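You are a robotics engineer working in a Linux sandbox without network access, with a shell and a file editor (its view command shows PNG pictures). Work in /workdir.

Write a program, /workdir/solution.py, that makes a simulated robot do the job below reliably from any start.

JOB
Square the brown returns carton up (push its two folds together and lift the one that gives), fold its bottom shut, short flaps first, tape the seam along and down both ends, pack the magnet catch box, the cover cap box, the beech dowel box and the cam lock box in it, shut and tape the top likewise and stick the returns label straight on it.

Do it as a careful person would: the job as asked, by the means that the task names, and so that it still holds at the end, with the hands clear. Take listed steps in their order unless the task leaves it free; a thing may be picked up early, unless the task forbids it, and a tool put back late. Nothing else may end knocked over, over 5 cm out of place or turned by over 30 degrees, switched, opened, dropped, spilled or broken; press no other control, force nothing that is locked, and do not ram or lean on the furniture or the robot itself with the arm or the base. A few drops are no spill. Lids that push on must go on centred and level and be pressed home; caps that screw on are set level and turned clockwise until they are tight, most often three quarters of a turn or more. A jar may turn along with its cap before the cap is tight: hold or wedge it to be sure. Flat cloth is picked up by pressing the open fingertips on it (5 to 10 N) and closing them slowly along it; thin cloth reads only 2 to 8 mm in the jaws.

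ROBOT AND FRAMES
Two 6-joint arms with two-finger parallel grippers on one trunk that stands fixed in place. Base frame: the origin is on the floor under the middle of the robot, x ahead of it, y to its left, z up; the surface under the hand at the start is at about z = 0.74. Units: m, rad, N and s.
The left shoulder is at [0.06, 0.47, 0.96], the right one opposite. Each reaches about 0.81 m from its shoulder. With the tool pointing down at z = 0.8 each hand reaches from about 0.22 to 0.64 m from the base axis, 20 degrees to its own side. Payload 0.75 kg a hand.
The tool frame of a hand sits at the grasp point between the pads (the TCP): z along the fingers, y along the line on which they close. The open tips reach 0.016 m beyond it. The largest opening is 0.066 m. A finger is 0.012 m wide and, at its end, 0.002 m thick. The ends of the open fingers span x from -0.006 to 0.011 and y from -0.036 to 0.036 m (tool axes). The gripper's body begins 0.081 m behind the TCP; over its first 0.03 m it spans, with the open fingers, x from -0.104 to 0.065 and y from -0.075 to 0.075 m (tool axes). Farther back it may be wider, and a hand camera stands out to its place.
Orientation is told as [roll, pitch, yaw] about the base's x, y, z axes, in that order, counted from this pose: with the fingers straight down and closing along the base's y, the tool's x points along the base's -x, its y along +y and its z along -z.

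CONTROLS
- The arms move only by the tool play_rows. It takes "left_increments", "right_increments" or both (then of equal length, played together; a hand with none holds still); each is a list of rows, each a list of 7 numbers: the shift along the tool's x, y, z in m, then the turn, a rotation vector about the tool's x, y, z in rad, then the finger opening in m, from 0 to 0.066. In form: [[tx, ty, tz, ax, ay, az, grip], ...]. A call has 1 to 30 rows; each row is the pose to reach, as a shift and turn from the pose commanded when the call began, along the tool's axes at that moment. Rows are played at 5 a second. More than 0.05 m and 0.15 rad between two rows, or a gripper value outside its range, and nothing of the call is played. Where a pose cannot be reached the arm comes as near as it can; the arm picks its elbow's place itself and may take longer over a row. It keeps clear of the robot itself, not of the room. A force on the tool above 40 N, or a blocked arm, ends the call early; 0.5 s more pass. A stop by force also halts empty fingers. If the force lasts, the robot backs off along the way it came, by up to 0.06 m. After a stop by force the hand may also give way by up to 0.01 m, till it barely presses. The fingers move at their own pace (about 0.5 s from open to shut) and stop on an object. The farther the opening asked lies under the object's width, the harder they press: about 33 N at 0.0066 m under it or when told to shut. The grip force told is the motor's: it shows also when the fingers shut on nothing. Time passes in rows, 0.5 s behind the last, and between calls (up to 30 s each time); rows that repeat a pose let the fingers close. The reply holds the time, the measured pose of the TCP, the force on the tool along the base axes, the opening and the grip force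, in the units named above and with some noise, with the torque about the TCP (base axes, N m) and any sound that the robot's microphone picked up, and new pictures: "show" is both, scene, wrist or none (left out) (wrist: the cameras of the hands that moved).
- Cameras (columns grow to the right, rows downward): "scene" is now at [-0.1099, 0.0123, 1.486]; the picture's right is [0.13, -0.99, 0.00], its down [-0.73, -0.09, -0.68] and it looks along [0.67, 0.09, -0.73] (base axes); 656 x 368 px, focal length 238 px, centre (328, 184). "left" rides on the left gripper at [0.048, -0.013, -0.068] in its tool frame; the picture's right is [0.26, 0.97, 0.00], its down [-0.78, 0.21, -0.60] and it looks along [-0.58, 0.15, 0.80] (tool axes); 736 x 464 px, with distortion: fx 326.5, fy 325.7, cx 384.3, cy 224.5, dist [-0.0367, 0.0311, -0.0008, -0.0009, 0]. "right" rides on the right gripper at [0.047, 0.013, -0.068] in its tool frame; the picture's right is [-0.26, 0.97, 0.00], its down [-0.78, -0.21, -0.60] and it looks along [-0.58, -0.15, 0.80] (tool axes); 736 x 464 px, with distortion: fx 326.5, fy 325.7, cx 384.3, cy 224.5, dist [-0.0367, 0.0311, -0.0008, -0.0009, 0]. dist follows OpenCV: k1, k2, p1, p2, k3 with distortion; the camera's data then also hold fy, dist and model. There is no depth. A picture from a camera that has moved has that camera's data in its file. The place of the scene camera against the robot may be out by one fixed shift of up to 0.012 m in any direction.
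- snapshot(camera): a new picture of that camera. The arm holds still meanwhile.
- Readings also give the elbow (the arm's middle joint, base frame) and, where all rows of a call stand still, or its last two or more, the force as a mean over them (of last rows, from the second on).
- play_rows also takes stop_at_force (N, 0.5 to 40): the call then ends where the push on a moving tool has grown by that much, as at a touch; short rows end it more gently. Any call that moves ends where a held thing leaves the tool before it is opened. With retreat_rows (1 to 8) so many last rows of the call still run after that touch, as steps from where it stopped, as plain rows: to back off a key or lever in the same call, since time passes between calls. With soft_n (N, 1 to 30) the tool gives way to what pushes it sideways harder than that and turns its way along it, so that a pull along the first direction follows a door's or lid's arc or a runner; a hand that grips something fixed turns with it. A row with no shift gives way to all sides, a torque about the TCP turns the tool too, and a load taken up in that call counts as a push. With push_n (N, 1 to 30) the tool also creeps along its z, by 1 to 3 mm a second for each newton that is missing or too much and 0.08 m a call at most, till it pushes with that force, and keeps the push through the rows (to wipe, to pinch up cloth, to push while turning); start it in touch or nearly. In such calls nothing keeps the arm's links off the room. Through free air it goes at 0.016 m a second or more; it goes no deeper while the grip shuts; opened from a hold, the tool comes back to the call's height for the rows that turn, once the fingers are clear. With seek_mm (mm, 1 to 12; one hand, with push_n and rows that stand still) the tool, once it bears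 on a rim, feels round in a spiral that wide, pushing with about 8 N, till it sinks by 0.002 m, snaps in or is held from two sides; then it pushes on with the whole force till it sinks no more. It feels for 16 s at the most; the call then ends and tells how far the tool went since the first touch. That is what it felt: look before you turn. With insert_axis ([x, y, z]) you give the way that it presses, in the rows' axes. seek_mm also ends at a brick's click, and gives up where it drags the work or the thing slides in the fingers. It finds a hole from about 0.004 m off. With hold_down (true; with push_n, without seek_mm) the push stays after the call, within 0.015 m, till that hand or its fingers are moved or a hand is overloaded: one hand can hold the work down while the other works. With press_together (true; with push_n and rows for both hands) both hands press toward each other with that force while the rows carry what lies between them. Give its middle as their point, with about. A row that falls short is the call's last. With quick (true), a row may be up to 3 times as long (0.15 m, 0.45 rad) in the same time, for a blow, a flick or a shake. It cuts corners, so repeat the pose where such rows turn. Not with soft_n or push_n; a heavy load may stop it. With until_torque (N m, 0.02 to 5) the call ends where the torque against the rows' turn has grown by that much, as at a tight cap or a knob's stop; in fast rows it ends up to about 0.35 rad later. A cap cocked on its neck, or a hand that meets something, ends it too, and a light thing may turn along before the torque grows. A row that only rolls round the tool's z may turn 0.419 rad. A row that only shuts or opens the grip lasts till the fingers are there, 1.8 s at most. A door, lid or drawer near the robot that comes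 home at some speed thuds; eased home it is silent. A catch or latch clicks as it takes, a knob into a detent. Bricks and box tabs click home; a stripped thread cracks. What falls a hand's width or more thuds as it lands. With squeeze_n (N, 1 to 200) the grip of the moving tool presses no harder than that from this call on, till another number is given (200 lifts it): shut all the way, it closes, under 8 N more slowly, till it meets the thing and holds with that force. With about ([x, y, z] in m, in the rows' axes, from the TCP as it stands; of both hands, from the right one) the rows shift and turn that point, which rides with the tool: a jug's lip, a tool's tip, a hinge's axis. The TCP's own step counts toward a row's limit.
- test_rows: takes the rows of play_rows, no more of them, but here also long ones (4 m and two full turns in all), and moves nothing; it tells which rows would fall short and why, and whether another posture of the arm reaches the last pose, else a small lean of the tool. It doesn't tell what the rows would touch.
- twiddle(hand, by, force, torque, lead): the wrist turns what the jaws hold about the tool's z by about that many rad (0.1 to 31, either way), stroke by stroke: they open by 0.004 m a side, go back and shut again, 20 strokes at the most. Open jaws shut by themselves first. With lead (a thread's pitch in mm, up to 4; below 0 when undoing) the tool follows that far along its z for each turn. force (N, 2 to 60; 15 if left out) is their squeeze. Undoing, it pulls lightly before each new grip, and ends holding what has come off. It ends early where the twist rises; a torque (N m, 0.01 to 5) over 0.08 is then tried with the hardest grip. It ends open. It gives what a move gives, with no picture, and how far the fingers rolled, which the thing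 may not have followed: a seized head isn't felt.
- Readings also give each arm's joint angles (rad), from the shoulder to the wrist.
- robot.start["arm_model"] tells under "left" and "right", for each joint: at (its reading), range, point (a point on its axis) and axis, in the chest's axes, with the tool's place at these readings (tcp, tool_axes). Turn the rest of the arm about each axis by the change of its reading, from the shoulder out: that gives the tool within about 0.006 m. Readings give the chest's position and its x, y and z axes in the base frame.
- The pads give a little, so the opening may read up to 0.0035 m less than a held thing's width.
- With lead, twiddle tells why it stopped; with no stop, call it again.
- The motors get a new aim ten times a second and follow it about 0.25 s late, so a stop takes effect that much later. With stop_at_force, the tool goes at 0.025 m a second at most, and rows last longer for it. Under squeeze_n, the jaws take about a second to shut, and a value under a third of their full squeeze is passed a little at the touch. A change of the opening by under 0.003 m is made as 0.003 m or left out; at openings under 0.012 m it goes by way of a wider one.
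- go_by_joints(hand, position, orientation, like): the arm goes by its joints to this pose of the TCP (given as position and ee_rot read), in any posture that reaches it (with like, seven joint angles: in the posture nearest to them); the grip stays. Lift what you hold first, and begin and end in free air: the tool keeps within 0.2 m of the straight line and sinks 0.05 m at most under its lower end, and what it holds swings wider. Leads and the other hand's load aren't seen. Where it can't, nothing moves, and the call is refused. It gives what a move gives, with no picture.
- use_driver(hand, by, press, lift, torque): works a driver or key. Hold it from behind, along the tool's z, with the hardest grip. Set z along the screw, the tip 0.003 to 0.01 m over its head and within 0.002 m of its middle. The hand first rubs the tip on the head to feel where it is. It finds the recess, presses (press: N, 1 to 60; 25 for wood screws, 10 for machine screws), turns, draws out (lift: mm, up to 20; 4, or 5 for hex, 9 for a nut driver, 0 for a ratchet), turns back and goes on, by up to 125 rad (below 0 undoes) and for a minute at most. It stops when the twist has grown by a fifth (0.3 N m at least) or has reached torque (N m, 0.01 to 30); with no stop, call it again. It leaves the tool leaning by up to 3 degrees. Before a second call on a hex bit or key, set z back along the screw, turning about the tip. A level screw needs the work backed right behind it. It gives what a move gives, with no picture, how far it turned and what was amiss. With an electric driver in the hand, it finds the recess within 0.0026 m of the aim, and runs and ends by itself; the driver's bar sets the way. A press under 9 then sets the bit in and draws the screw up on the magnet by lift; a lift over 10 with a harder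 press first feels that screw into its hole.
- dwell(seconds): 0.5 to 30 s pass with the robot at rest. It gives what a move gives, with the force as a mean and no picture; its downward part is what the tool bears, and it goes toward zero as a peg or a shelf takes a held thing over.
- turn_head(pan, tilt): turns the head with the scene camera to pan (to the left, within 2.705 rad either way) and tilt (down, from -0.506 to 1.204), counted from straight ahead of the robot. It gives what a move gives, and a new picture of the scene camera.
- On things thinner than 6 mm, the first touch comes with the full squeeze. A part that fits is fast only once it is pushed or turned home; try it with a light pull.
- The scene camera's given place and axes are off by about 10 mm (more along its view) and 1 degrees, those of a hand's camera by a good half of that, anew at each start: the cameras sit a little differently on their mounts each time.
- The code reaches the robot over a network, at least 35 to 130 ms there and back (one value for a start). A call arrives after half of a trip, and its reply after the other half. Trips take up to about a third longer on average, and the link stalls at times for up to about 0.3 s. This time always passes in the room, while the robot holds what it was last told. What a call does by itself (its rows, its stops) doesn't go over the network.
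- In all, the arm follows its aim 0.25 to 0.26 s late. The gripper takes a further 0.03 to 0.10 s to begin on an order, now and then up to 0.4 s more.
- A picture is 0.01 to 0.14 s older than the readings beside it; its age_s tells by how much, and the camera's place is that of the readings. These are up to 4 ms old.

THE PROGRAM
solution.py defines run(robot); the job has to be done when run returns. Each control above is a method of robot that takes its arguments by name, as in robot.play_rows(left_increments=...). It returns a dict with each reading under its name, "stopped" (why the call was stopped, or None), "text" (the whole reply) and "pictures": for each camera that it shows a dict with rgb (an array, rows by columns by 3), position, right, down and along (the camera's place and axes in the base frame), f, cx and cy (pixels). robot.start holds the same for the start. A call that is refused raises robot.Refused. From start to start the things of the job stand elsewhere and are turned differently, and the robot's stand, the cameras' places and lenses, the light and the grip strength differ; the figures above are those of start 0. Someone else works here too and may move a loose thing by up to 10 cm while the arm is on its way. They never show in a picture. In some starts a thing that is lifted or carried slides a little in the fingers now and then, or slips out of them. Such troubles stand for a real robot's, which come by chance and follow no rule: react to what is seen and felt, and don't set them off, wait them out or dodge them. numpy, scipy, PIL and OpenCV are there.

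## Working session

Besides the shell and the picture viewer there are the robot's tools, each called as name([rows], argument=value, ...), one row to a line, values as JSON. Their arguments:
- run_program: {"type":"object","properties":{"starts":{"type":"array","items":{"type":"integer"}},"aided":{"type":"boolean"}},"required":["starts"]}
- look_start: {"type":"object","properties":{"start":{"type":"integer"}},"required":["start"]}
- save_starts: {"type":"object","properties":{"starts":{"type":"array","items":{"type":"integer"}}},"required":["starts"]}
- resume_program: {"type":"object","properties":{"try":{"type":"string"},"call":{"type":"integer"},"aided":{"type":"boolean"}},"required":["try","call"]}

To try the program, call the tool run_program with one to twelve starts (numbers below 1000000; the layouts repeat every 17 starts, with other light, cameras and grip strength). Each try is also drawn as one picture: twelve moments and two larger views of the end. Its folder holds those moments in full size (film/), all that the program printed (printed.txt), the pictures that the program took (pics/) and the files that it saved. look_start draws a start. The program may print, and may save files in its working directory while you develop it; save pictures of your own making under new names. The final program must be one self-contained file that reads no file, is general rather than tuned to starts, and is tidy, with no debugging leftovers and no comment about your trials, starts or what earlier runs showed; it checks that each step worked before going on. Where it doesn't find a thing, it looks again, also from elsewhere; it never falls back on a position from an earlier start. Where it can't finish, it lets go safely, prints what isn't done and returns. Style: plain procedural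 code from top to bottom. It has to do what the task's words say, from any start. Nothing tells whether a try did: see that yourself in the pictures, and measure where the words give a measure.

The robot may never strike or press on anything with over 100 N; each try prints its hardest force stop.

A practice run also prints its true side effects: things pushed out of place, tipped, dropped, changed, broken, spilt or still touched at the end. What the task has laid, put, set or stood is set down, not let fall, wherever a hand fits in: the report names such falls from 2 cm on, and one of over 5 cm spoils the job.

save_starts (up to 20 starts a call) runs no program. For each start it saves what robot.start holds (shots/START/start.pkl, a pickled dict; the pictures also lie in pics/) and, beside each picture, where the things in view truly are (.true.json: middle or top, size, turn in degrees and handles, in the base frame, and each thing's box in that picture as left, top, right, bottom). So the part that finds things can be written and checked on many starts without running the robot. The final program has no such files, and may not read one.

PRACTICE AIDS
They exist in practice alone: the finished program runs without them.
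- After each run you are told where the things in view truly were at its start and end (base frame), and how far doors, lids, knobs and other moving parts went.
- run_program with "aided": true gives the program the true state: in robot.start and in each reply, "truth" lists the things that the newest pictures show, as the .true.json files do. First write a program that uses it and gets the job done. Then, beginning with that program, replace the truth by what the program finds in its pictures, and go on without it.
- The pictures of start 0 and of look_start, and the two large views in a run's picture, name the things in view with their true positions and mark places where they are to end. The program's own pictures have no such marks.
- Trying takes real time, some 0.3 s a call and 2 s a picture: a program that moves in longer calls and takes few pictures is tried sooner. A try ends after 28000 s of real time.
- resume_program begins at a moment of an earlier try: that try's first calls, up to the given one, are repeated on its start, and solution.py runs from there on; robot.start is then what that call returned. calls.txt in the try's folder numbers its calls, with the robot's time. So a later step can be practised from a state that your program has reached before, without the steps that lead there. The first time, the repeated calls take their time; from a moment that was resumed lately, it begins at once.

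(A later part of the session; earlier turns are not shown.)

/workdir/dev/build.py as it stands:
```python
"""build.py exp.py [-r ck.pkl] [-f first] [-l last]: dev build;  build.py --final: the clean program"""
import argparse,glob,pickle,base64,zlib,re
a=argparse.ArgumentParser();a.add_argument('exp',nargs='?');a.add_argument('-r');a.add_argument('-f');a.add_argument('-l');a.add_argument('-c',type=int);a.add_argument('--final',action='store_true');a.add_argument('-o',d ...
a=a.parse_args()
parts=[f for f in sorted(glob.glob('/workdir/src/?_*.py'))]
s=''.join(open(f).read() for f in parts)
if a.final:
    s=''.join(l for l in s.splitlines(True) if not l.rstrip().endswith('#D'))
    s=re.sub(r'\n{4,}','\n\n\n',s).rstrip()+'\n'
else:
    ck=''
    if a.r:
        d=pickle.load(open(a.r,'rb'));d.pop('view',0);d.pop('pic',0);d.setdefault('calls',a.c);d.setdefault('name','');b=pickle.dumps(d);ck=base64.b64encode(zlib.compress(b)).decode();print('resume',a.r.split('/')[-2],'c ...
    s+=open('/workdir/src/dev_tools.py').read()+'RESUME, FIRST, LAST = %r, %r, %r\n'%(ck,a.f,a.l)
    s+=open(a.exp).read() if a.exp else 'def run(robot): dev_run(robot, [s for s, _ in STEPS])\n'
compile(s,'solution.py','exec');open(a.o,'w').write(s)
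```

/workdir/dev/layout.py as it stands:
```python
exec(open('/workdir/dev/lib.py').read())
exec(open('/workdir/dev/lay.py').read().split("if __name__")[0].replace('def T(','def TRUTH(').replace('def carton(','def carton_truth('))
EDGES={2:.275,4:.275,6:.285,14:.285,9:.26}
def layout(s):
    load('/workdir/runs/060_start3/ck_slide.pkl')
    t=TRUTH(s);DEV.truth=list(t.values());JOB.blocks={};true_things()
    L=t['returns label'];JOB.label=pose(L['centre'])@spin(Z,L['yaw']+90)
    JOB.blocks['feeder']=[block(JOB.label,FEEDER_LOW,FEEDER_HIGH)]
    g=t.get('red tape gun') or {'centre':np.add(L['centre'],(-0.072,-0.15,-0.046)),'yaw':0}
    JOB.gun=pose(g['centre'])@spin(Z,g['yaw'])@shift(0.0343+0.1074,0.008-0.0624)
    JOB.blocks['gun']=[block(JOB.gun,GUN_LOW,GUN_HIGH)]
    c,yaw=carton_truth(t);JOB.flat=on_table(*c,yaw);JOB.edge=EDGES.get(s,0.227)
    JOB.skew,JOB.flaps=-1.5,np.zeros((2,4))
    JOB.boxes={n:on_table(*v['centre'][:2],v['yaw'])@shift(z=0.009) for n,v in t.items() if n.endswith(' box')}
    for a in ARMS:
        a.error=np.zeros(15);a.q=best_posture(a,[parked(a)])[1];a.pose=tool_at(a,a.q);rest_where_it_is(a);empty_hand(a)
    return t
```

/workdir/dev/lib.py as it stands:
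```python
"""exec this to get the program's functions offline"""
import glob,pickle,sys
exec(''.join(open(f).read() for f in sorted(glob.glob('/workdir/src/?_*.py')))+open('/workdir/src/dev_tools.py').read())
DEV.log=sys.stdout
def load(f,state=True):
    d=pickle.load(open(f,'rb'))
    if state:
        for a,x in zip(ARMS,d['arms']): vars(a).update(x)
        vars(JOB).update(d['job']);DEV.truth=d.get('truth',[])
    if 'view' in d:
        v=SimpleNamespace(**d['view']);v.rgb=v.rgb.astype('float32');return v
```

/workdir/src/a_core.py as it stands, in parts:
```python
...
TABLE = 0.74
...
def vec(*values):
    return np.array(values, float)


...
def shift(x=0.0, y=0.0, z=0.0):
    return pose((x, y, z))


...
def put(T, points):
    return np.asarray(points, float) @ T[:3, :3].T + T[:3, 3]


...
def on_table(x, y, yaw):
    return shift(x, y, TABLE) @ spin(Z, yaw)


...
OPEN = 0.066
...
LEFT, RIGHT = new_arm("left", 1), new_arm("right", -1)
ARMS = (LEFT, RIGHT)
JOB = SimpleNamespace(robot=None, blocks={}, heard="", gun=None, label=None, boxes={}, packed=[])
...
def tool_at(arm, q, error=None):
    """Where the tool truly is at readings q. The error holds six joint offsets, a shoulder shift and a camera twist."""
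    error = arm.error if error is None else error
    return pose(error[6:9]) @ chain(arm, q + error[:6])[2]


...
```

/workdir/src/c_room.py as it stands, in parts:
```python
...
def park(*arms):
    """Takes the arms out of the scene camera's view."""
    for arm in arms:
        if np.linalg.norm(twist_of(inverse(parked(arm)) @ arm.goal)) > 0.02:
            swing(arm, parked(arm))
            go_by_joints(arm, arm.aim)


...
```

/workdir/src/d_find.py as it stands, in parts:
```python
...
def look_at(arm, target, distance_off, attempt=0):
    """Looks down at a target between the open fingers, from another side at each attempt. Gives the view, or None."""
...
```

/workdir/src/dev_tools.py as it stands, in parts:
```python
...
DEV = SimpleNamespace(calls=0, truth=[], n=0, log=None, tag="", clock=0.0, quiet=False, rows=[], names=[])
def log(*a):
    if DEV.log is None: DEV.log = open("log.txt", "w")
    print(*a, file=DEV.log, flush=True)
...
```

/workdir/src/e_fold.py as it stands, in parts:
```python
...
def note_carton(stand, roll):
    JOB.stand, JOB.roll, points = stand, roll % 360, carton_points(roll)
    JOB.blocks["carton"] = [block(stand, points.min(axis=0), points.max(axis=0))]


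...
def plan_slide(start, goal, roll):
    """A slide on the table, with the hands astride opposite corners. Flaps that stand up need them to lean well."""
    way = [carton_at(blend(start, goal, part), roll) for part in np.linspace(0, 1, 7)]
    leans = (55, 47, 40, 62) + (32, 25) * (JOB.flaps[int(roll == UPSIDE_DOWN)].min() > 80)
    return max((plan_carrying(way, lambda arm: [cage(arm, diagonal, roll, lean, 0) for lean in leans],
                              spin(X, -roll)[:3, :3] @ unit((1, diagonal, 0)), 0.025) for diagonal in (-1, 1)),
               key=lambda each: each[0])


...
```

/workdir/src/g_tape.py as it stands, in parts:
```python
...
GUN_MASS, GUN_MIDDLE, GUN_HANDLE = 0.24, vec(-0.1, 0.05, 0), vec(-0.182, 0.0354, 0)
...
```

```bash
cd /workdir; cat > dev/fake.py <<'EOF'
"""A kinematic stand-in for the robot: arms go where they are aimed."""
import time
CLOCK=[0.0]
def fake_send(arms,tracks,**o):
    CLOCK[0]+=0.2*len(tracks[0])+0.6
    for a,t in zip(arms,tracks): a.sent=t[-1]; a.q=a.aim; a.pose=tool_at(a,a.q); a.width=a.grip
send=fake_send
def go_by_joints(arm,q): pass
def peek(*a): pass
def take(r): pass
def look(arm=None): return None
JOB.robot=SimpleNamespace(dwell=lambda **k:None)
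def see_carton(loose=1,others=()): note_carton(JOB.stand,JOB.roll); return 0.0
def see_gun_in_hand(): pass
def see_flat(near=None): return JOB.flat if near is None else near
_drag=drag_flat
def drag_flat(flat,goal): _drag(flat,goal); JOB.flat=goal
def sight_gun(view,gun,*a,**k): return gun
def sight_box(view,box,*a,**k): return box
def sight_label(view,l,*a,**k): return l
def box_in_hand(hold): return hold
def heard(s): return True
def survey_boxes(names,place):
    if names: assert look_at_ok(LEFT,vec(*place[:2],TABLE+0.04),0.36),'no survey view'
def look_at_ok(arm,target,d):
    global look
    look=lambda arm=None:1
    r=look_at(arm,target,d)
    look=lambda arm=None:None
    return r
def find_label(): assert look_at_ok(RIGHT,JOB.label[:3,3],0.3),'no label view'
def find_gun():
    assert look_at_ok(RIGHT,put(JOB.gun,GUN_MIDDLE-0.04*X),0.3),'no gun view'
def look_round():
    survey_boxes(['x'],JOB.board[:2,3]);park(LEFT);find_label();find_gun();park(RIGHT)
EOF
cat > dev/dry.py <<'EOF'
exec(open('/workdir/dev/layout.py').read())
exec(open('/workdir/dev/fake.py').read())
import io
verbose='-v' in sys.argv
for s in [int(a) for a in sys.argv[1:] if a!='-v']:
    t=layout(s);JOB.packed=[];JOB.heard='';b=t['returns board'];JOB.board=on_table(*b['centre'][:2],b['yaw'])@shift(z=0.009)
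    for a in ARMS: a.grip=a.width=OPEN
    JOB.robot=SimpleNamespace(dwell=lambda **k:None)
    JOB.blocks.pop('carton',None)
    DEV.log=open('/workdir/dev/dry_%d.txt'%s,'w');CLOCK[0]=0;t0=time.time();res='ok'
    for step,what in STEPS[1:]:
        step=globals()[step.__name__]
        log('==',what,'t=%.0f cpu %.0f'%(CLOCK[0],time.time()-t0))
        try: step()
        except (Trouble,AssertionError) as e:
            res='FAIL %s: %s'%(what,e);log(res);break
    print(s,res,'t=%.0f cpu %.0f'%(CLOCK[0],time.time()-t0),flush=True)
EOF
timeout 550 python3 dev/dry.py 3; grep -v "^  R \[" dev/dry_3.txt | cut -c1-120
```

```text
== finding the other things t=0 cpu 0
== squaring the carton up t=15 cpu 0
   PLACE open the carton 0.36 (0.378 -0.060 97)
   places get at the carton's folds 0.2
== turning it upside down t=51 cpu 1
   ready turn the carton 0.83
   PLACE shut the carton 0.50 (0.380 -0.050 135)Traceback (most recent call last):
  File "/workdir/dev/dry.py", line 14, in <module>
    try: step()
         ~~~~^^
  File "<string>", line 2088, in turn_upside_down
  File "<string>", line 2025, in place_for
  File "<string>", line 794, in best_place
  File "<string>", line 2009, in <lambda>
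  File "<string>", line 1275, in plan_slide
TypeError: can't multiply sequence by non-int of type 'numpy.bool'
```

```bash
cd /workdir; sed -i 's/    leans = (55, 47, 40, 62) + (32, 25) \* (JOB.flaps\[int(roll == UPSIDE_DOWN)\].min() > 80)/    leans = (55, 47, 40, 62) + (32, 25) * int(JOB.flaps[int(roll == UPSIDE_DOWN)].min() > 80)/' src/e_fold.py; timeout 550 python3 dev/dry.py 3; grep -v "^  R \[" dev/dry_3.txt | cut -c1-120
```

```text
3 ok t=811 cpu 43
== finding the other things t=0 cpu 0
== squaring the carton up t=15 cpu 0
   PLACE open the carton 0.36 (0.378 -0.060 97)
   places get at the carton's folds 0.2
== turning it upside down t=51 cpu 2
   ready turn the carton 0.83
   PLACE shut the carton 0.50 (0.380 -0.050 135)
   PLACE turn the carton 0.50 (0.378 -0.060 97)
   places turn the carton 0.83
    route 2 0.0 [0.1  0.02]
== folding the bottom shut t=74 cpu 2
   ready shut the carton -inf
   PLACE shut the carton 0.50 (0.380 -0.050 135)
   places slide the carton 0.94
    route 3 -0.001 [0.02  0.017]
    route 3 -0.003 [0.02  0.017]
   ready shut the carton 1.00
   places fold the short flaps 1.0
    route 3 0.0 [ 0.017 -0.011]
    route 3 -0.002 [ 0.017 -0.011]
   places fold the long flaps 1.0
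== taping the bottom t=156 cpu 5
   taping 1.0
    route 2 0.0 [0.025 0.035]
    route 2 -0.002 [0.054 0.025]
== turning it on its side t=272 cpu 7
   ready turn the carton -0.63
   PLACE turn the carton 0.50 (0.385 -0.060 100)
   places slide the carton 1.0
    route 2 -0.002 [0.1   0.017]
   ready turn the carton 0.57
   PLACE pack the carton 0.50 (0.365 -0.010 133)
   PLACE turn the carton 0.22 (0.355 -0.040 100)
   places turn the carton 0.82
    route 2 -0.002 [0.017 0.02 ]
    route 3 0.0 [0.017 0.02 ]
== turning it upright t=312 cpu 33
   ready turn the carton 0.22
   places turn the carton 0.22
    route 2 0.0 [0.02 0.02]
    route 2 0.0 [0.02 0.02]
== opening the top t=331 cpu 34
   ready pack the carton -inf
   PLACE pack the carton 0.27 (0.365 -0.010 133)
   places slide the carton 0.27
    route 3 0.0 [0.01  0.017]
    route 3 -0.003 [0.02  0.017]
   ready pack the carton 0.60
   places spread the flaps 1.0
    route 3 0.0 [0.017 0.016]
    route 3 0.0 [0.017 0.016]
== packing the boxes t=384 cpu 39
   choose left the magnet catch box 1.0 1
   packing 0.72
    route 3 0.0 [0.04  0.009]
   choose left the cover cap box 0.31 1
    route 2 0.0 [0.025 0.057]
   packing 0.6
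    route 2 0.0 [0.054 0.009]
   choose left the beech dowel box 0.21 0
    route 3 0.0 [0.025 0.014]
   packing 0.84
    route 2 0.0 [0.02  0.009]
   choose left the cam lock box 0.65 1
    route 3 0.0 [0.025 0.057]
   packing 0.87
    route 2 0.0 [0.06  0.009]
== pushing the boxes together t=500 cpu 41
   closing up right 0.91
   closing up left 0.85
== folding the top shut t=534 cpu 41
   ready shut the carton 0.77
   places fold the short flaps 1.0
   places fold the long flaps 1.0
    route 2 0.0 [0.1   0.015]
== taping the top t=593 cpu 42
   taping 0.77
    route 2 -0.002 [0.025 0.035]
    route 2 -0.002 [0.054 0.025]
== sticking the label on t=709 cpu 43
   choose right the label 1.0 0
    route 2 0.024 [0.1   0.054]
   laying 1.0
    route 2 0.0 [0.065 0.026]
   choose left the label 1.0 1
{'name': 'returns label', 'centre': [0.514, -0.335, 0.815], 'size': [0.076, 0.114, 0.0], 'yaw': -90.0, 'tilt': 0, 'foot_
{'name': 'returns label', 'centre': [0.514, -0.335, 0.815], 'size': [0.076, 0.114, 0.0], 'yaw': -90.0, 'tilt': 0, 'foot_
== pressing the label down t=771 cpu 43
   choose right the label 1.0 0
{'name': 'returns label', 'centre': [0.514, -0.335, 0.815], 'size': [0.076, 0.114, 0.0], 'yaw': -90.0, 'tilt': 0, 'foot_
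{'name': 'returns label', 'centre': [0.514, -0.335, 0.815], 'size': [0.076, 0.114, 0.0], 'yaw': -90.0, 'tilt': 0, 'foot_
```

```bash
cd /workdir; wc -l src/?_*.py | tail -1; python3 dev/build.py; (OMP_NUM_THREADS=1 python3 dev/dry.py 0 1 2 4 5 6 7 8 9 10 11 12 13 14 15 16 > dev/dry_all.txt 2>&1 &)
```

```text
 2165 total
```

run_program(starts=[3,0], aided=true)

```text
start 3: the program ran to its end; ended at 273 s after 155 calls; force stops 2, the hardest at 44 N; side effects: none; picture: runs/074_start3/film.png
truly, at the start (base frame, m): brown returns carton middle [0.41, 0.005, 0.742], turned -90.0 degrees; magnet catch box middle [0.447, 0.315, 0.767], turned 159.0 degrees; brown returns carton inside top [0.365, 0.005, 0.818], turned -90.0 degrees; cover cap box middle [0.35, 0.353, 0.767], turned 159.0 degrees; beech dowel box middle [0.412, 0.225, 0.767], turned 159.0 degrees; cam lock box middle [0.315, 0.263, 0.767], turned 159.0 degrees; returns label middle [0.514, -0.335, 0.815], turned -90.0 degrees; returns board middle [0.381, 0.289, 0.744], turned 159.0 degrees; brown returns carton back bottom flap middle [0.321, -0.145, 0.751], turned to 0.0 degrees (shut 90.0, open 0.0); brown returns carton front bottom flap middle [0.321, 0.005, 0.742], turned to 0.0 degrees (shut 90.0, open 0.0); brown returns carton back wall middle [0.41, -0.145, 0.751], turned to 178.0 degrees (shut 90.0, open 0.0); brown returns carton left bottom flap middle [0.325, 0.035, 0.748], turned to 0.0 degrees (shut 90.0, open 0.0); brown returns carton left wall middle [0.41, 0.035, 0.748], turned to 2.0 degrees (shut 90.0, open 0.0); brown returns carton back top flap middle [0.499, -0.145, 0.751], turned to 0.0 degrees (shut 90.0, open 0.0); brown returns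 carton front top flap middle [0.499, 0.005, 0.742], turned to 0.0 degrees (shut 90.0, open 0.0); brown returns carton left top flap middle [0.495, 0.035, 0.748], turned to 0.0 degrees (shut 90.0, open 0.0)
truly, at the end (base frame, m): brown returns carton middle [0.428, 0.001, 0.742], turned -106.0 degrees; magnet catch box middle [0.447, 0.315, 0.767], turned 159.0 degrees; brown returns carton inside top [0.385, 0.013, 0.818], turned -106.0 degrees; cover cap box middle [0.35, 0.353, 0.767], turned 159.0 degrees; beech dowel box middle [0.412, 0.225, 0.767], turned 159.0 degrees; cam lock box middle [0.315, 0.263, 0.767], turned 159.0 degrees; returns label middle [0.514, -0.335, 0.815], turned -90.0 degrees; brown returns carton right wall middle [0.38, -0.173, 0.744], turned to 2.0 degrees (shut 90.0, open 0.0); brown returns carton left wall middle [0.436, 0.03, 0.748], turned to 2.0 degrees (shut 90.0, open 0.0); brown returns carton right bottom flap middle [0.298, -0.15, 0.744], turned to 0.0 degrees (shut 90.0, open 0.0); brown returns carton back wall middle [0.388, -0.144, 0.751], turned to 178.0 degrees (shut 90.0, open 0.0); brown returns carton left top flap middle [0.518, 0.007, 0.748], turned to 0.2 degrees (shut 90.0, open 0.0); brown returns carton left bottom flap middle [0.354, 0.053, 0.748], turned to 0.0 degrees (shut 90.0, open 0.0); brown returns carton right top flap middle [0.462, -0.195, 0.744], turned to -0.0 degrees (shut 90.0, open 0.0); brown returns carton back bottom flap middle [0.302, -0.12, 0.751], turned to 0.0 degrees (shut 90.0, open 0.0); brown returns carton front top flap middle [0.514, -0.023, 0.742], turned to 0.0 degrees (shut 90.0, open 0.0)
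truly, parts that move: brown returns carton back bottom flap turns from 90 (shut) to 0 (open) degrees: 0 at the start, 0 to 0 on the way, 0 at the end; brown returns carton front bottom flap turns from 90 (shut) to 0 (open) degrees: 0 at the start, 0 to 0.1 on the way, 0.1 at the end; brown returns carton back wall turns from 90 (shut) to 0 (open) degrees: 178 at the start, 178 to 178 on the way, 178 at the end; brown returns carton left bottom flap turns from 90 (shut) to 0 (open) degrees: 0 at the start, 0 to 0 on the way, 0 at the end; brown returns carton left wall turns from 90 (shut) to 0 (open) degrees: 2 at the start, 2 to 2 on the way, 2 at the end; brown returns carton back top flap turns from 90 (shut) to 0 (open) degrees: 0 at the start, 0 to 0.3 on the way, 0.3 at the end; brown returns carton front top flap turns from 90 (shut) to 0 (open) degrees: 0 at the start, 0 to 0 on the way, 0 at the end; brown returns carton left top flap turns from 90 (shut) to 0 (open) degrees: 0 at the start, 0 to 0.2 on the way, 0.2 at the end
FAILED <run_path>.Trouble: stopped in row 4 (right hand): the force on the tool passed its limit at 44 N (the readings are from after the stop); the commanded pose is now the measured one

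start 0: the program ran to its end; ended at 210 s after 119 calls; force stops 0; side effects: none; picture: runs/074_start0/film.png
truly, at the start (base frame, m): brown returns carton middle [0.39, -0.04, 0.742], turned -88.0 degrees; magnet catch box middle [0.322, 0.259, 0.767], turned -33.0 degrees; brown returns carton inside top [0.346, -0.042, 0.818], turned -88.0 degrees; cover cap box middle [0.409, 0.203, 0.767], turned -33.0 degrees; beech dowel box middle [0.374, 0.34, 0.767], turned -33.0 degrees; cam lock box middle [0.461, 0.284, 0.767], turned -33.0 degrees; returns label middle [0.514, -0.385, 0.815], turned -90.0 degrees; brown returns carton front bottom flap middle [0.301, -0.044, 0.742], turned to 0.0 degrees (shut 90.0, open 0.0); brown returns carton left bottom flap middle [0.304, -0.013, 0.748], turned to 0.0 degrees (shut 90.0, open 0.0); brown returns carton back bottom flap middle [0.307, -0.193, 0.751], turned to 0.0 degrees (shut 90.0, open 0.0); brown returns carton left wall middle [0.389, -0.01, 0.748], turned to 2.0 degrees (shut 90.0, open 0.0); brown returns carton back wall middle [0.396, -0.19, 0.751], turned to 178.0 degrees (shut 90.0, open 0.0); brown returns carton front top flap middle [0.479, -0.037, 0.742], turned to 0.0 degrees (shut 90.0, open 0.0); brown returns carton left top flap middle [0.474, -0.007, 0.748], turned to 0.0 degrees (shut 90.0, open 0.0); brown returns carton back top flap middle [0.484, -0.187, 0.751], turned to 0.0 degrees (shut 90.0, open 0.0); returns board middle [0.392, 0.272, 0.744], turned -33.0 degrees
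truly, at the end (base frame, m): brown returns carton middle [0.39, -0.04, 0.742], turned -88.0 degrees; magnet catch box middle [0.322, 0.259, 0.767], turned -33.0 degrees; brown returns carton inside top [0.346, -0.042, 0.818], turned -88.0 degrees; cover cap box middle [0.409, 0.203, 0.767], turned -33.0 degrees; beech dowel box middle [0.374, 0.34, 0.767], turned -33.0 degrees; cam lock box middle [0.461, 0.284, 0.767], turned -33.0 degrees; returns label middle [0.514, -0.385, 0.815], turned -90.0 degrees; red tape gun middle [0.419, -0.545, 0.769], turned -8.0 degrees; brown returns carton right bottom flap middle [0.312, -0.223, 0.744], turned to -0.0 degrees (shut 90.0, open 0.0); brown returns carton back bottom flap middle [0.307, -0.193, 0.751], turned to 0.0 degrees (shut 90.0, open 0.0); label feeder middle [0.54, -0.385, 0.777], turned -90.0 degrees; brown returns carton right wall middle [0.397, -0.22, 0.744], turned to 2.0 degrees (shut 90.0, open 0.0); returns board middle [0.392, 0.272, 0.744], turned -33.0 degrees; brown returns carton back wall middle [0.396, -0.19, 0.751], turned to 178.0 degrees (shut 90.0, open 0.0); brown returns carton right top flap middle [0.482, -0.217, 0.744], turned to -0.0 degrees (shut 90.0, open 0.0)
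truly, parts that move: brown returns carton front bottom flap turns from 90 (shut) to 0 (open) degrees: 0 at the start, 0 to 0 on the way, 0 at the end; brown returns carton left bottom flap turns from 90 (shut) to 0 (open) degrees: 0 at the start, 0 to 0 on the way, 0 at the end; brown returns carton back bottom flap turns from 90 (shut) to 0 (open) degrees: 0 at the start, 0 to 0 on the way, 0 at the end; brown returns carton left wall turns from 90 (shut) to 0 (open) degrees: 2 at the start, 2 to 2 on the way, 2 at the end; brown returns carton back wall turns from 90 (shut) to 0 (open) degrees: 178 at the start, 178 to 178 on the way, 178 at the end; brown returns carton front top flap turns from 90 (shut) to 0 (open) degrees: 0 at the start, 0 to 0 on the way, 0 at the end; brown returns carton left top flap turns from 90 (shut) to 0 (open) degrees: 0 at the start, 0 to 0 on the way, 0 at the end; brown returns carton back top flap turns from 90 (shut) to 0 (open) degrees: 0 at the start, 0 to 0 on the way, 0 at the end
FAILED <run_path>.Trouble: the beech dowel box is not to be seen
```

```bash
cd /workdir; cat dev/dry_all.txt; grep -v "^    [0-9]* [lr] p" runs/074_start3/log.txt | cut -c1-170 | sed -n '/== look_round/,$p'
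```

```text
0 ok t=816 cpu 26
1 ok t=819 cpu 31
2 ok t=814 cpu 51
4 ok t=841 cpu 43
5 ok t=852 cpu 70
6 ok t=848 cpu 18
7 ok t=822 cpu 37
8 FAIL squaring the carton up: there is no room to get at the carton's folds t=22 cpu 5
9 ok t=843 cpu 39
10 FAIL opening the top: there is no room to pack the carton t=385 cpu 98
11 ok t=830 cpu 108
12 FAIL opening the top: there is no room to pack the carton t=375 cpu 100
13 FAIL packing the boxes: the left arm finds no way to the cam lock box t=513 cpu 40
14 FAIL packing the boxes: the left arm finds no way to the magnet catch box t=408 cpu 26
15 ok t=833 cpu 75
16 ok t=829 cpu 24
== look_round call 55 t=103 real 114
  v023s_look_round t=103  phi=90.0 
   edge 0.22
  v024s_look_round t=103  phi=90.0 
    board 0.90 [0.370 0.300] 69 [0.381, 0.289, 0.744] 159.0
  v025l_look_round t=106 
    box [-0.5 -0.6 4.2 -1.1 1.2 48.8] 1.00
    box [-1.5 -0.6 4.0 4.4 4.1 47.3] 0.96
    box [-0.1 -0.8 4.0 -1.9 -0.7 50.1] 1.00
    box [3.8 -2.2 -17.0 -0.8 21.1 42.5] 0.61
    box [4.6 -0.4 -14.8 0.5 18.2 -44.4] 0.57
    ink [-0.57 0.80 -0.21] [0.409 0.226 0.752]
    ink [0.81 -0.33 -0.48] [0.444 0.316 0.752]
    ink [0.62 0.15 -0.77] [0.312 0.263 0.752]
  v026l_look_round t=107 
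    box [-0.7 -0.8 4.2 -2.0 2.2 46.9] 1.00
    box [-1.7 -0.7 3.8 5.0 3.0 47.7] 0.98
    box [1.5 -0.1 4.2 -2.2 -0.9 47.5] 1.00
    box [1.8 -2.8 -17.3 -0.5 21.5 42.3] 0.59
    box [2.8 -0.6 -16.1 0.2 19.2 58.8] 0.59
    ink [-0.57 0.80 -0.21] [0.409 0.226 0.752]
    ink [0.81 -0.33 -0.47] [0.444 0.316 0.752]
    ink [0.62 0.14 -0.77] [0.311 0.263 0.752]
  v027l_look_round t=110 
    box [0.1 -0.9 4.6 -0.0 0.4 44.8] 0.98
    box [0.2 0.9 4.2 -7.9 1.9 -57.4] 1.00
    box [-0.2 -0.8 4.2 -0.4 1.9 50.4] 1.00
    box [0.4 0.9 4.9 -9.0 0.1 47.1] 1.00
    ink [-0.70 -0.02 0.72] [0.346 0.353 0.753]
    ink [-0.55 0.81 -0.21] [0.408 0.225 0.752]
    ink [0.81 -0.33 -0.48] [0.443 0.315 0.752]
    ink [0.60 0.18 -0.78] [0.311 0.263 0.753]
  v028s_look_round t=116  phi=90.0 
    label spot [0.91, 0.79, 0.79]
  v029r_look_round t=122 
    label spot [0.96, 0.66, 0.62]
    label [0.8 -1.1 3.8 0.4 -0.2 4.0] 0.98
  v030s_look_round t=122 K[0.410 -0.070 0.746] x[-0.00 1.00 0.00] z[1.00 0.00 -0.00] phi=2.0 
    gun spot [0.99, 0.6]
  v031r_look_round t=128 
    gun spot [1.0, 0.38]
    gun [-2.5 -2.5 0.7 -0.6 -2.6 3.9] 0.93
== square_up call 73 t=132 real 150
  v032s_square_up t=132 K[0.410 -0.070 0.747] x[0.00 1.00 0.00] z[1.00 -0.00 0.00] phi=2.0 
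flat score 0.71
   sight 187 0.09
    flat [0.407 0.007] 0.3 misfit 0.5 ERR [-2.9 2.4]
   PLACE get at the carton's folds 0.50 (0.452 0.007 -14)
   places draw the flat carton clear 0.84
  v033s_square_up t=138 K[0.410 -0.070 0.746] x[0.00 1.00 -0.00] z[1.00 -0.00 0.00] phi=2.0 
   sight 140 0.08
    flat [0.407 0.007] 0.3 misfit 0.9 ERR [-3.1 2.4]
  v034s_square_up t=154 K[0.407 -0.067 0.783] x[-0.29 0.87 0.40] z[0.83 0.01 0.56] phi=90.0 
flat score 0.7
   sight 184 0.07
    flat [0.446 0.006] -12.6 misfit 0.9 ERR [3.6 36.8]
   PLACE open the carton 0.50 (0.403 -0.080 86)
   places get at the carton's folds 0.49
  v035s_square_up t=161 K[0.432 -0.070 0.746] x[0.22 0.97 -0.00] z[0.97 -0.22 0.00] phi=2.0 
   sight 184 0.08
    flat [0.447 0.007] -12.7 misfit 1.7 ERR [-2.3 3.6]
    !! stopped in row 4 (right hand): the force on the tool passed its limit at 40 N (the readings are from after the stop); the commanded pose is now the measured one st
   TROUBLE stopped in row 4 (right hand): the force on the tool passed its limit at 40 N (the readings are from after the stop); the commanded pose is now the measured on
  v036s_square_up t=179 K[0.407 -0.067 0.783] x[-0.29 0.87 0.40] z[0.83 0.01 0.56] phi=90.0 
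flat score 0.7
   sight 184 0.07
    flat [0.446 0.006] -12.6 misfit 1.0 ERR [3.6 36.8]
   PLACE open the carton 0.50 (0.403 -0.080 86)
   places get at the carton's folds 0.49
  v037s_square_up t=186 K[0.432 -0.070 0.746] x[0.22 0.97 -0.00] z[0.97 -0.22 0.00] phi=2.0 
   sight 185 0.08
    flat [0.447 0.007] -12.7 misfit 1.7 ERR [-2.3 3.6]
  v038s_phi85 t=201 K[0.397 -0.092 0.746] x[0.05 1.00 -0.00] z[1.00 -0.05 0.00] phi=2.0 
  v039s_over t=205 K[0.397 -0.092 0.746] x[0.05 1.00 -0.00] z[1.00 -0.05 0.00] phi=2.0 
  v040s_square_up t=225 K[0.397 -0.072 0.746] x[0.06 1.00 0.00] z[1.00 -0.06 0.00] phi=2.0 
    carton r90 (0.400 -0.018 87.1) skew -16.2 flaps [0 0 0 1] share 0.31 ERR [3.7 54.0] 0.4 skew -88.0
    carton r90 (0.399 -0.059 87.4) skew -57.2 flaps [0 0 -0 0] share 0.42 ERR [2.0 13.0] 0.8 skew -88.0
    carton r90 (0.399 -0.060 87.3) skew -59.3 flaps [0 0 -0 0] share 0.45 ERR [1.8 12.3] 0.6 skew -88.0
    carton r90 (0.396 -0.070 86.2) skew -86.5 flaps [0 0 0 -0] share 0.94 ERR [-0.7 2.8] -0.5 skew -88.0
   TROUBLE the carton does not stay square
  v041s_square_up t=237 K[0.397 -0.072 0.746] x[0.06 1.00 0.00] z[1.00 -0.06 0.00] phi=2.0 
    carton r90 (0.396 -0.070 86.3) skew -86.8 flaps [0 -0 0 -1] share 0.93 ERR [-0.5 2.7] -0.4 skew -88.0
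  v042s_square_up t=237 K[0.397 -0.072 0.746] x[0.06 1.00 0.00] z[1.00 -0.06 0.00] phi=2.0 
flat score 0.7
   sight 186 0.09
    flat [0.398 0.005] -3.1 misfit 0.8 ERR [-3.1 2.3]
   PLACE get at the carton's folds 0.49 (0.428 0.005 -17)
   places draw the flat carton clear 0.98
  v043s_square_up t=244 K[0.397 -0.073 0.746] x[0.06 1.00 -0.00] z[1.00 -0.06 0.00] phi=2.0 
   sight 138 0.1
    flat [0.398 0.005] -3.1 misfit 1.6 ERR [-3.4 2.6]
  v044s_square_up t=259 K[0.408 -0.071 0.747] x[0.27 0.96 0.00] z[0.96 -0.27 0.00] phi=2.0 
flat score 0.71
   sight 186 0.09
    flat [0.425 0.004] -15.1 misfit 0.9 ERR [-2.6 3.4]
   PLACE open the carton 0.16 (0.397 -0.061 92)
   places get at the carton's folds 0.1
  v045s_square_up t=268 K[0.408 -0.071 0.746] x[0.27 0.96 -0.00] z[0.96 -0.27 0.00] phi=2.0 
   sight 186 0.09
    flat [0.426 0.005] -15.1 misfit 1.9 ERR [-2.5 3.8]
    !! stopped in row 4 (right hand): the force on the tool passed its limit at 44 N (the readings are from after the stop); the commanded pose is now the measured one st
   TROUBLE stopped in row 4 (right hand): the force on the tool passed its limit at 44 N (the readings are from after the stop); the commanded pose is now the measured on
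FAILED <run_path>.Trouble: stopped in row 4 (right hand): the force on the tool passed its limit at 44 N (the readings are from after the stop); the commanded pose is now
```

```bash
cd /workdir; grep -v "^    [0-9]* [lr] p" runs/074_start0/log.txt | cut -c1-170 | sed -n '/== look_round/,$p' | head -70
```

```text
== look_round call 55 t=104 real 115
  v023s_look_round t=104 K[0.393 -0.115 0.747] x[-0.03 1.00 0.01] z[1.00 0.03 -0.00] phi=2.0 
   edge 0.215
  v024s_look_round t=104 K[0.393 -0.115 0.747] x[-0.03 1.00 0.01] z[1.00 0.03 -0.00] phi=2.0 
    board 0.89 [0.382 0.280] 57 [0.392, 0.272, 0.744] -33.0
  v025l_look_round t=107 
    box [-0.5 0.6 0.7 -1.1 7.1 55.6] 1.00
    box [0.1 -0.6 1.5 -0.0 -0.0 -48.0] 1.00
    box [4.0 0.2 -15.5 0.8 21.0 53.9] 0.62
    box [0.7 -1.4 2.6 7.2 8.1 54.8] 1.00
    box [0.2 1.6 -14.3 -1.4 19.0 57.9] 0.61
    ink [-0.00 -0.58 0.81] [0.402 0.203 0.749]
    ink [0.82 -0.21 -0.54] [0.314 0.259 0.749]
    ink [0.43 0.40 -0.81] [0.454 0.284 0.751]
  v026l_look_round t=108 
    box [-0.0 0.7 0.8 0.6 4.6 -48.5] 1.00
    box [0.5 -0.7 1.3 -0.6 0.2 -46.2] 1.00
    box [1.4 -1.0 1.6 5.8 5.9 55.5] 1.00
    box [2.4 -1.2 -15.7 0.0 21.5 52.2] 0.62
    box [2.9 0.6 -14.1 -1.8 19.6 60.2] 0.61
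    ink [-0.61 -0.14 0.78] [0.402 0.203 0.749]
    ink [0.81 -0.28 -0.52] [0.314 0.259 0.749]
    ink [0.48 0.36 -0.80] [0.455 0.284 0.750]
  v027l_look_round t=112 
    box [-1.1 -0.1 1.6 -5.3 -0.8 -47.4] 1.00
    box [-0.6 -0.6 1.8 -0.1 5.3 56.8] 1.00
    box [0.7 0.8 1.8 -6.6 5.5 -45.4] 1.00
    box [-0.7 -0.5 0.5 -0.1 0.4 56.9] 1.00
    ink [0.81 -0.28 -0.51] [0.313 0.258 0.750]
    ink [0.45 0.38 -0.81] [0.453 0.284 0.750]
    ink [0.82 -0.20 -0.54] [0.401 0.202 0.750]
    ink [0.09 0.70 -0.70] [0.365 0.340 0.749]
  v028l_look_round t=121 
    box [1.0 -0.4 1.5 0.3 5.1 55.0] 1.00
    box [1.5 -0.6 2.2 6.5 4.8 56.3] 1.00
    box [2.5 -1.3 -14.0 -0.5 20.7 56.0] 0.61
    box [-0.3 1.4 1.6 -0.4 0.1 -46.4] 1.00
    box [3.1 0.4 -13.0 -1.1 19.2 60.9] 0.61
    ink [-0.51 -0.18 0.84] [0.403 0.203 0.750]
    ink [0.51 0.32 -0.80] [0.455 0.285 0.750]
    ink [0.80 -0.21 -0.57] [0.314 0.259 0.750]
  v029l_look_round t=122 
    box [0.7 -0.3 3.1 -0.0 3.9 56.9] 1.00
    box [1.2 -0.5 3.0 7.1 5.5 55.3] 1.00
    box [2.4 -1.2 -13.4 0.2 20.5 49.4] 0.64
    box [-0.4 1.5 2.6 0.1 0.1 56.4] 0.98
    box [3.0 0.2 -12.0 -1.6 18.4 63.0] 0.59
    ink [0.03 -0.54 0.84] [0.402 0.203 0.751]
    ink [0.47 0.36 -0.80] [0.455 0.285 0.751]
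    ink [0.78 -0.15 -0.60] [0.315 0.259 0.751]
  v030l_look_round t=131 
    box [-0.7 0.3 3.4 -8.0 0.1 -47.3] 1.00
    box [0.5 1.4 4.1 -6.8 4.3 -46.3] 1.00
    box [-0.9 -0.6 4.7 0.0 4.2 55.7] 1.00
    box [-0.4 -0.4 2.2 -0.1 0.2 56.9] 0.98
    ink [0.81 -0.21 -0.54] [0.314 0.259 0.751]
    ink [0.80 -0.17 -0.58] [0.401 0.203 0.752]
    ink [0.42 0.43 -0.80] [0.453 0.284 0.753]
    ink [0.19 0.66 -0.73] [0.365 0.340 0.750]
   TROUBLE the beech dowel box is not to be seen
  v031s_look_round t=144 K[0.393 -0.115 0.746] x[-0.04 1.00 0.00] z[1.00 0.04 -0.00] phi=2.0 
   edge 0.215
  v032s_look_round t=144 K[0.393 -0.115 0.746] x[-0.04 1.00 0.00] z[1.00 0.04 -0.00] phi=2.0 
    board 0.89 [0.382 0.280] 57 [0.392, 0.272, 0.744] -33.0
  v033l_look_round t=147 
    box [-0.1 0.6 0.1 -2.5 6.3 54.8] 1.00
    box [0.4 -0.6 0.9 -0.7 -0.1 -49.9] 1.00
    box [1.1 -1.3 2.1 6.2 8.2 54.8] 1.00
    box [4.1 -0.2 -16.0 0.8 21.9 50.9] 0.61
    box [0.3 1.2 -14.4 -1.2 18.9 60.4] 0.61
```

```bash
cd /workdir; ls -la --time-style=full-iso runs/074_start3/ck_calibrate.pkl runs/074_start0/ck_calibrate.pkl runs/074_start3/rows.pkl runs/074_start0/rows.pkl | awk '{print $7,$9}'; awk '/v035s/,/v038s/' runs/074_start3/log.txt | cut -c1-130 | grep -v sight | head -90; awk '/v045s/,0' runs/074_start3/log.txt | cut -c1-130
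```

```text
13:08:42.227801539 runs/074_start0/ck_calibrate.pkl
13:12:19.551288380 runs/074_start0/rows.pkl
13:08:42.282932666 runs/074_start3/ck_calibrate.pkl
13:13:36.731291200 runs/074_start3/rows.pkl
  v035s_square_up t=161 K[0.432 -0.070 0.746] x[0.22 0.97 -0.00] z[0.97 -0.22 0.00] phi=2.0 
    flat [0.447 0.007] -12.7 misfit 1.7 ERR [-2.3 3.6]
    90 l p[0.473 0.120 0.745] e[0.8 -0.5 2.4] r[-0.1 -0.5 -0.3] f[-6 6 5] w66.0 q[0.5 0.8 1.4 0.6 0.8 -1.6]
    90 r p[0.373 -0.248 0.746] e[4.4 0.4 3.4] r[-0.1 -0.7 0.1] f[-10 -9 14] w15.6 q[0.4 0.4 2.3 1.3 0.4 -2.2]
    91 l p[0.474 0.120 0.744] e[3.3 6.1 2.0] r[0.1 -0.1 0.3] f[-12 13 17] w66.0 q[0.5 0.8 1.4 0.6 0.8 -1.6]
    91 r p[0.373 -0.249 0.746] e[3.0 -5.5 2.8] r[-0.1 -0.4 -0.2] f[-15 -18 28] w16.0 q[0.4 0.4 2.3 1.3 0.4 -2.2]
    92 l p[0.473 0.120 0.745] e[2.4 5.3 2.5] r[0.2 0.2 0.1] f[0 0 2] w66.0 q[0.5 0.8 1.4 0.6 0.8 -1.6]
    92 r p[0.374 -0.248 0.746] e[3.8 -5.0 3.1] r[-0.2 -0.5 0.1] f[-2 -2 8] w15.6 q[0.4 0.4 2.3 1.3 0.4 -2.2]
    !! stopped in row 4 (right hand): the force on the tool passed its limit at 40 N (the readings are from after the stop); the c
   TROUBLE stopped in row 4 (right hand): the force on the tool passed its limit at 40 N (the readings are from after the stop); t
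    93 l p[0.474 0.130 0.768] e[-1.1 2.0 -5.0] r[0.3 -0.1 0.2] f[10 -6 -6] w66.0 q[0.5 0.8 1.4 0.5 0.9 -1.6]
    94 l p[0.475 0.138 0.825] e[-1.5 2.0 -5.7] r[0.4 0.1 -0.1] f[-2 -0 -5] w66.0 q[0.5 0.7 1.4 0.5 1.0 -1.5]
    95 r p[0.368 -0.260 0.770] e[-2.8 -2.0 -3.7] r[-0.6 0.6 0.0] f[6 2 -5] w15.0 q[0.3 0.4 2.3 1.2 0.5 -2.0]
    96 r p[0.369 -0.267 0.828] e[0.2 0.7 -2.9] r[-0.5 0.4 -0.0] f[0 1 -5] w15.0 q[0.3 0.2 2.3 0.9 0.6 -1.7]
    97 l p[0.269 0.421 1.059] e[-1.0 1.3 -1.2] r[0.5 0.5 -0.1] f[5 -2 4] w66.0 q[0.2 -0.7 2.2 0.1 1.3 -0.2]
    99 r p[0.273 -0.420 1.057] e[3.0 -0.3 -3.3] r[-0.4 0.9 0.2] f[2 1 -4] w15.0 q[0.2 -0.7 2.2 0.1 1.3 -0.2]
  v036s_square_up t=179 K[0.407 -0.067 0.783] x[-0.29 0.87 0.40] z[0.83 0.01 0.56] phi=90.0 
flat score 0.7
    flat [0.446 0.006] -12.6 misfit 1.0 ERR [3.6 36.8]
   PLACE open the carton 0.50 (0.403 -0.080 86)
   places get at the carton's folds 0.49
    102 l p[0.473 0.130 0.823] e[-0.0 3.9 0.8] r[0.2 0.1 0.1] f[-9 7 1] w66.0 q[0.5 0.7 1.4 0.5 1.0 -1.5]
    103 r p[0.368 -0.254 0.825] e[0.4 0.8 1.7] r[-0.3 0.0 0.0] f[-1 -1 3] w15.0 q[0.4 0.2 2.3 0.9 0.5 -1.7]
  v037s_square_up t=186 K[0.432 -0.070 0.746] x[0.22 0.97 -0.00] z[0.97 -0.22 0.00] phi=2.0 
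    flat [0.447 0.007] -12.7 misfit 1.7 ERR [-2.3 3.6]
    105 l p[0.471 0.119 0.744] e[-0.6 -1.0 1.8] r[0.1 -0.0 -0.1] f[-10 8 7] w66.0 q[0.5 0.8 1.4 0.6 0.8 -1.6]
    105 r p[0.371 -0.248 0.746] e[2.3 0.5 3.3] r[0.1 -0.8 0.2] f[-10 -11 16] w16.0 q[0.4 0.4 2.3 1.4 0.4 -2.2]
    106 l p[0.472 0.119 0.744] e[1.2 4.9 1.9] r[0.2 0.1 0.1] f[-11 14 18] w66.0 q[0.5 0.8 1.4 0.6 0.8 -1.6]
    106 r p[0.371 -0.248 0.746] e[1.2 -5.2 2.8] r[-0.2 -0.2 -0.2] f[-17 -18 27] w16.0 q[0.4 0.4 2.3 1.3 0.4 -2.2]
    107 l p[0.471 0.118 0.745] e[0.5 3.1 2.1] r[0.4 -0.1 -0.7] f[-11 22 18] w66.0 q[0.6 0.8 1.4 0.6 0.8 -1.6]
    107 r p[0.373 -0.237 0.746] e[3.3 6.0 2.9] r[0.2 -0.7 0.5] f[-5 -4 3] w15.0 q[0.4 0.5 2.2 1.3 0.4 -2.2]
    108 l p[0.472 0.117 0.745] e[1.2 2.7 2.6] r[0.4 -0.2 -0.7] f[-9 22 18] w66.0 q[0.6 0.8 1.4 0.6 0.8 -1.6]
    108 r p[0.370 -0.233 0.759] e[-0.2 9.7 4.8] r[0.7 -0.6 0.9] f[6 2 -6] w15.0 q[0.4 0.4 2.3 1.3 0.4 -2.1]
    109 l p[0.466 0.105 0.745] e[-4.2 -9.3 2.6] r[-0.2 -0.2 -1.3] f[-2 19 14] w66.0 q[0.6 0.8 1.4 0.6 0.8 -1.6]
    109 r p[0.366 -0.227 0.762] e[-3.9 15.8 8.0] r[1.4 -0.4 1.7] f[0 0 -4] w15.0 q[0.4 0.4 2.3 1.3 0.4 -2.1]
    110 l p[0.464 0.102 0.744] e[-6.1 -12.1 2.0] r[-0.3 -0.1 -1.2] f[-2 16 11] w66.0 q[0.6 0.8 1.4 0.6 0.8 -1.6]
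    110 r p[0.373 -0.221 0.798] e[1.9 17.2 9.7] r[1.5 -1.0 1.8] f[-2 1 -5] w15.0 q[0.4 0.3 2.2 1.1 0.5 -1.9]
    111 l p[0.457 0.089 0.758] e[-10.2 -20.6 9.5] r[-1.0 -0.4 -1.8] f[9 -7 -4] w66.0 q[0.6 0.8 1.4 0.6 0.8 -1.5]
    111 r p[0.375 -0.215 0.832] e[-0.6 7.0 2.9] r[0.6 -0.4 0.6] f[-0 0 -6] w15.0 q[0.5 0.2 2.2 0.9 0.5 -1.6]
    112 l p[0.435 0.058 0.758] e[-3.0 -10.1 8.7] r[-1.1 -0.9 -0.6] f[9 -6 -4] w66.0 q[0.7 0.8 1.5 0.7 0.7 -1.5]
    112 r p[0.377 -0.220 0.870] e[-0.8 4.5 -2.9] r[0.3 0.1 0.2] f[0 1 -6] w15.0 q[0.4 0.1 2.1 0.7 0.7 -1.5]
    113 l p[0.410 0.022 0.759] e[-1.2 -7.2 10.0] r[-0.7 -0.9 -0.7] f[2 -1 2] w66.0 q[0.7 0.8 1.6 1.2 0.6 -1.9]
    113 r p[0.372 -0.203 0.890] e[-2.8 1.1 -2.9] r[-0.2 0.5 0.1] f[-6 -2 0] w15.0 q[0.5 0.1 2.0 0.7 0.8 -1.4]
  v038s_phi85 t=201 K[0.397 -0.092 0.746] x[0.05 1.00 -0.00] z[1.00 -0.05 0.00] phi=2.0 
  v045s_square_up t=268 K[0.408 -0.071 0.746] x[0.27 0.96 -0.00] z[0.96 -0.27 0.00] phi=2.0 
   sight 186 0.09
    flat [0.426 0.005] -15.1 misfit 1.9 ERR [-2.5 3.8]
    153 l p[0.456 0.116 0.745] e[0.5 -0.6 2.1] r[0.1 -0.1 -0.3] f[-10 9 10] w66.0 q[0.6 0.8 1.4 0.6 0.8 -1.6]
    153 r p[0.339 -0.246 0.746] e[2.4 1.4 3.2] r[-0.1 -0.7 0.5] f[-8 -9 14] w15.6 q[0.4 0.4 2.4 1.6 0.4 -2.4]
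    154 l p[0.457 0.116 0.744] e[2.6 5.3 2.0] r[0.3 0.1 0.2] f[-14 17 21] w66.0 q[0.6 0.8 1.4 0.6 0.8 -1.6]
    154 r p[0.340 -0.246 0.746] e[1.3 -4.5 2.6] r[-0.1 -0.3 -0.2] f[-13 -17 23] w15.6 q[0.4 0.4 2.4 1.6 0.4 -2.4]
    155 l p[0.456 0.116 0.745] e[2.2 5.0 2.8] r[0.3 0.4 0.3] f[-3 2 1] w66.0 q[0.6 0.8 1.4 0.6 0.8 -1.6]
    155 r p[0.340 -0.246 0.747] e[2.2 -4.1 3.5] r[-0.2 -0.2 -0.2] f[-1 -1 6] w15.6 q[0.4 0.4 2.4 1.6 0.4 -2.3]
    !! stopped in row 4 (right hand): the force on the tool passed its limit at 44 N (the readings are from after the stop); the c
   TROUBLE stopped in row 4 (right hand): the force on the tool passed its limit at 44 N (the readings are from after the stop); t
FAILED <run_path>.Trouble: stopped in row 4 (right hand): the force on the tool passed its limit at 44 N (the readings are from af
```

```bash
cd /workdir; cat > dev/u1.py <<'EOF'
exec(open('/workdir/dev/lib.py').read())
ims=[]
for f in sys.argv[1:]:
    v=load(glob.glob(f)[0]);ims.append(v.rgb.astype('uint8'))
while len(ims)%2: ims.append(ims[0]*0)
cv2.imwrite('/workdir/dev/v.png',np.vstack([np.hstack(ims[k:k+2]) for k in range(0,len(ims),2)])[...,::-1])
EOF
python3 dev/u1.py 'runs/074_start0/v025l*' 'runs/074_start0/v027l*' 'runs/074_start0/v029l*' 'runs/074_start3/v027l*'
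```

```text
(no output)
```

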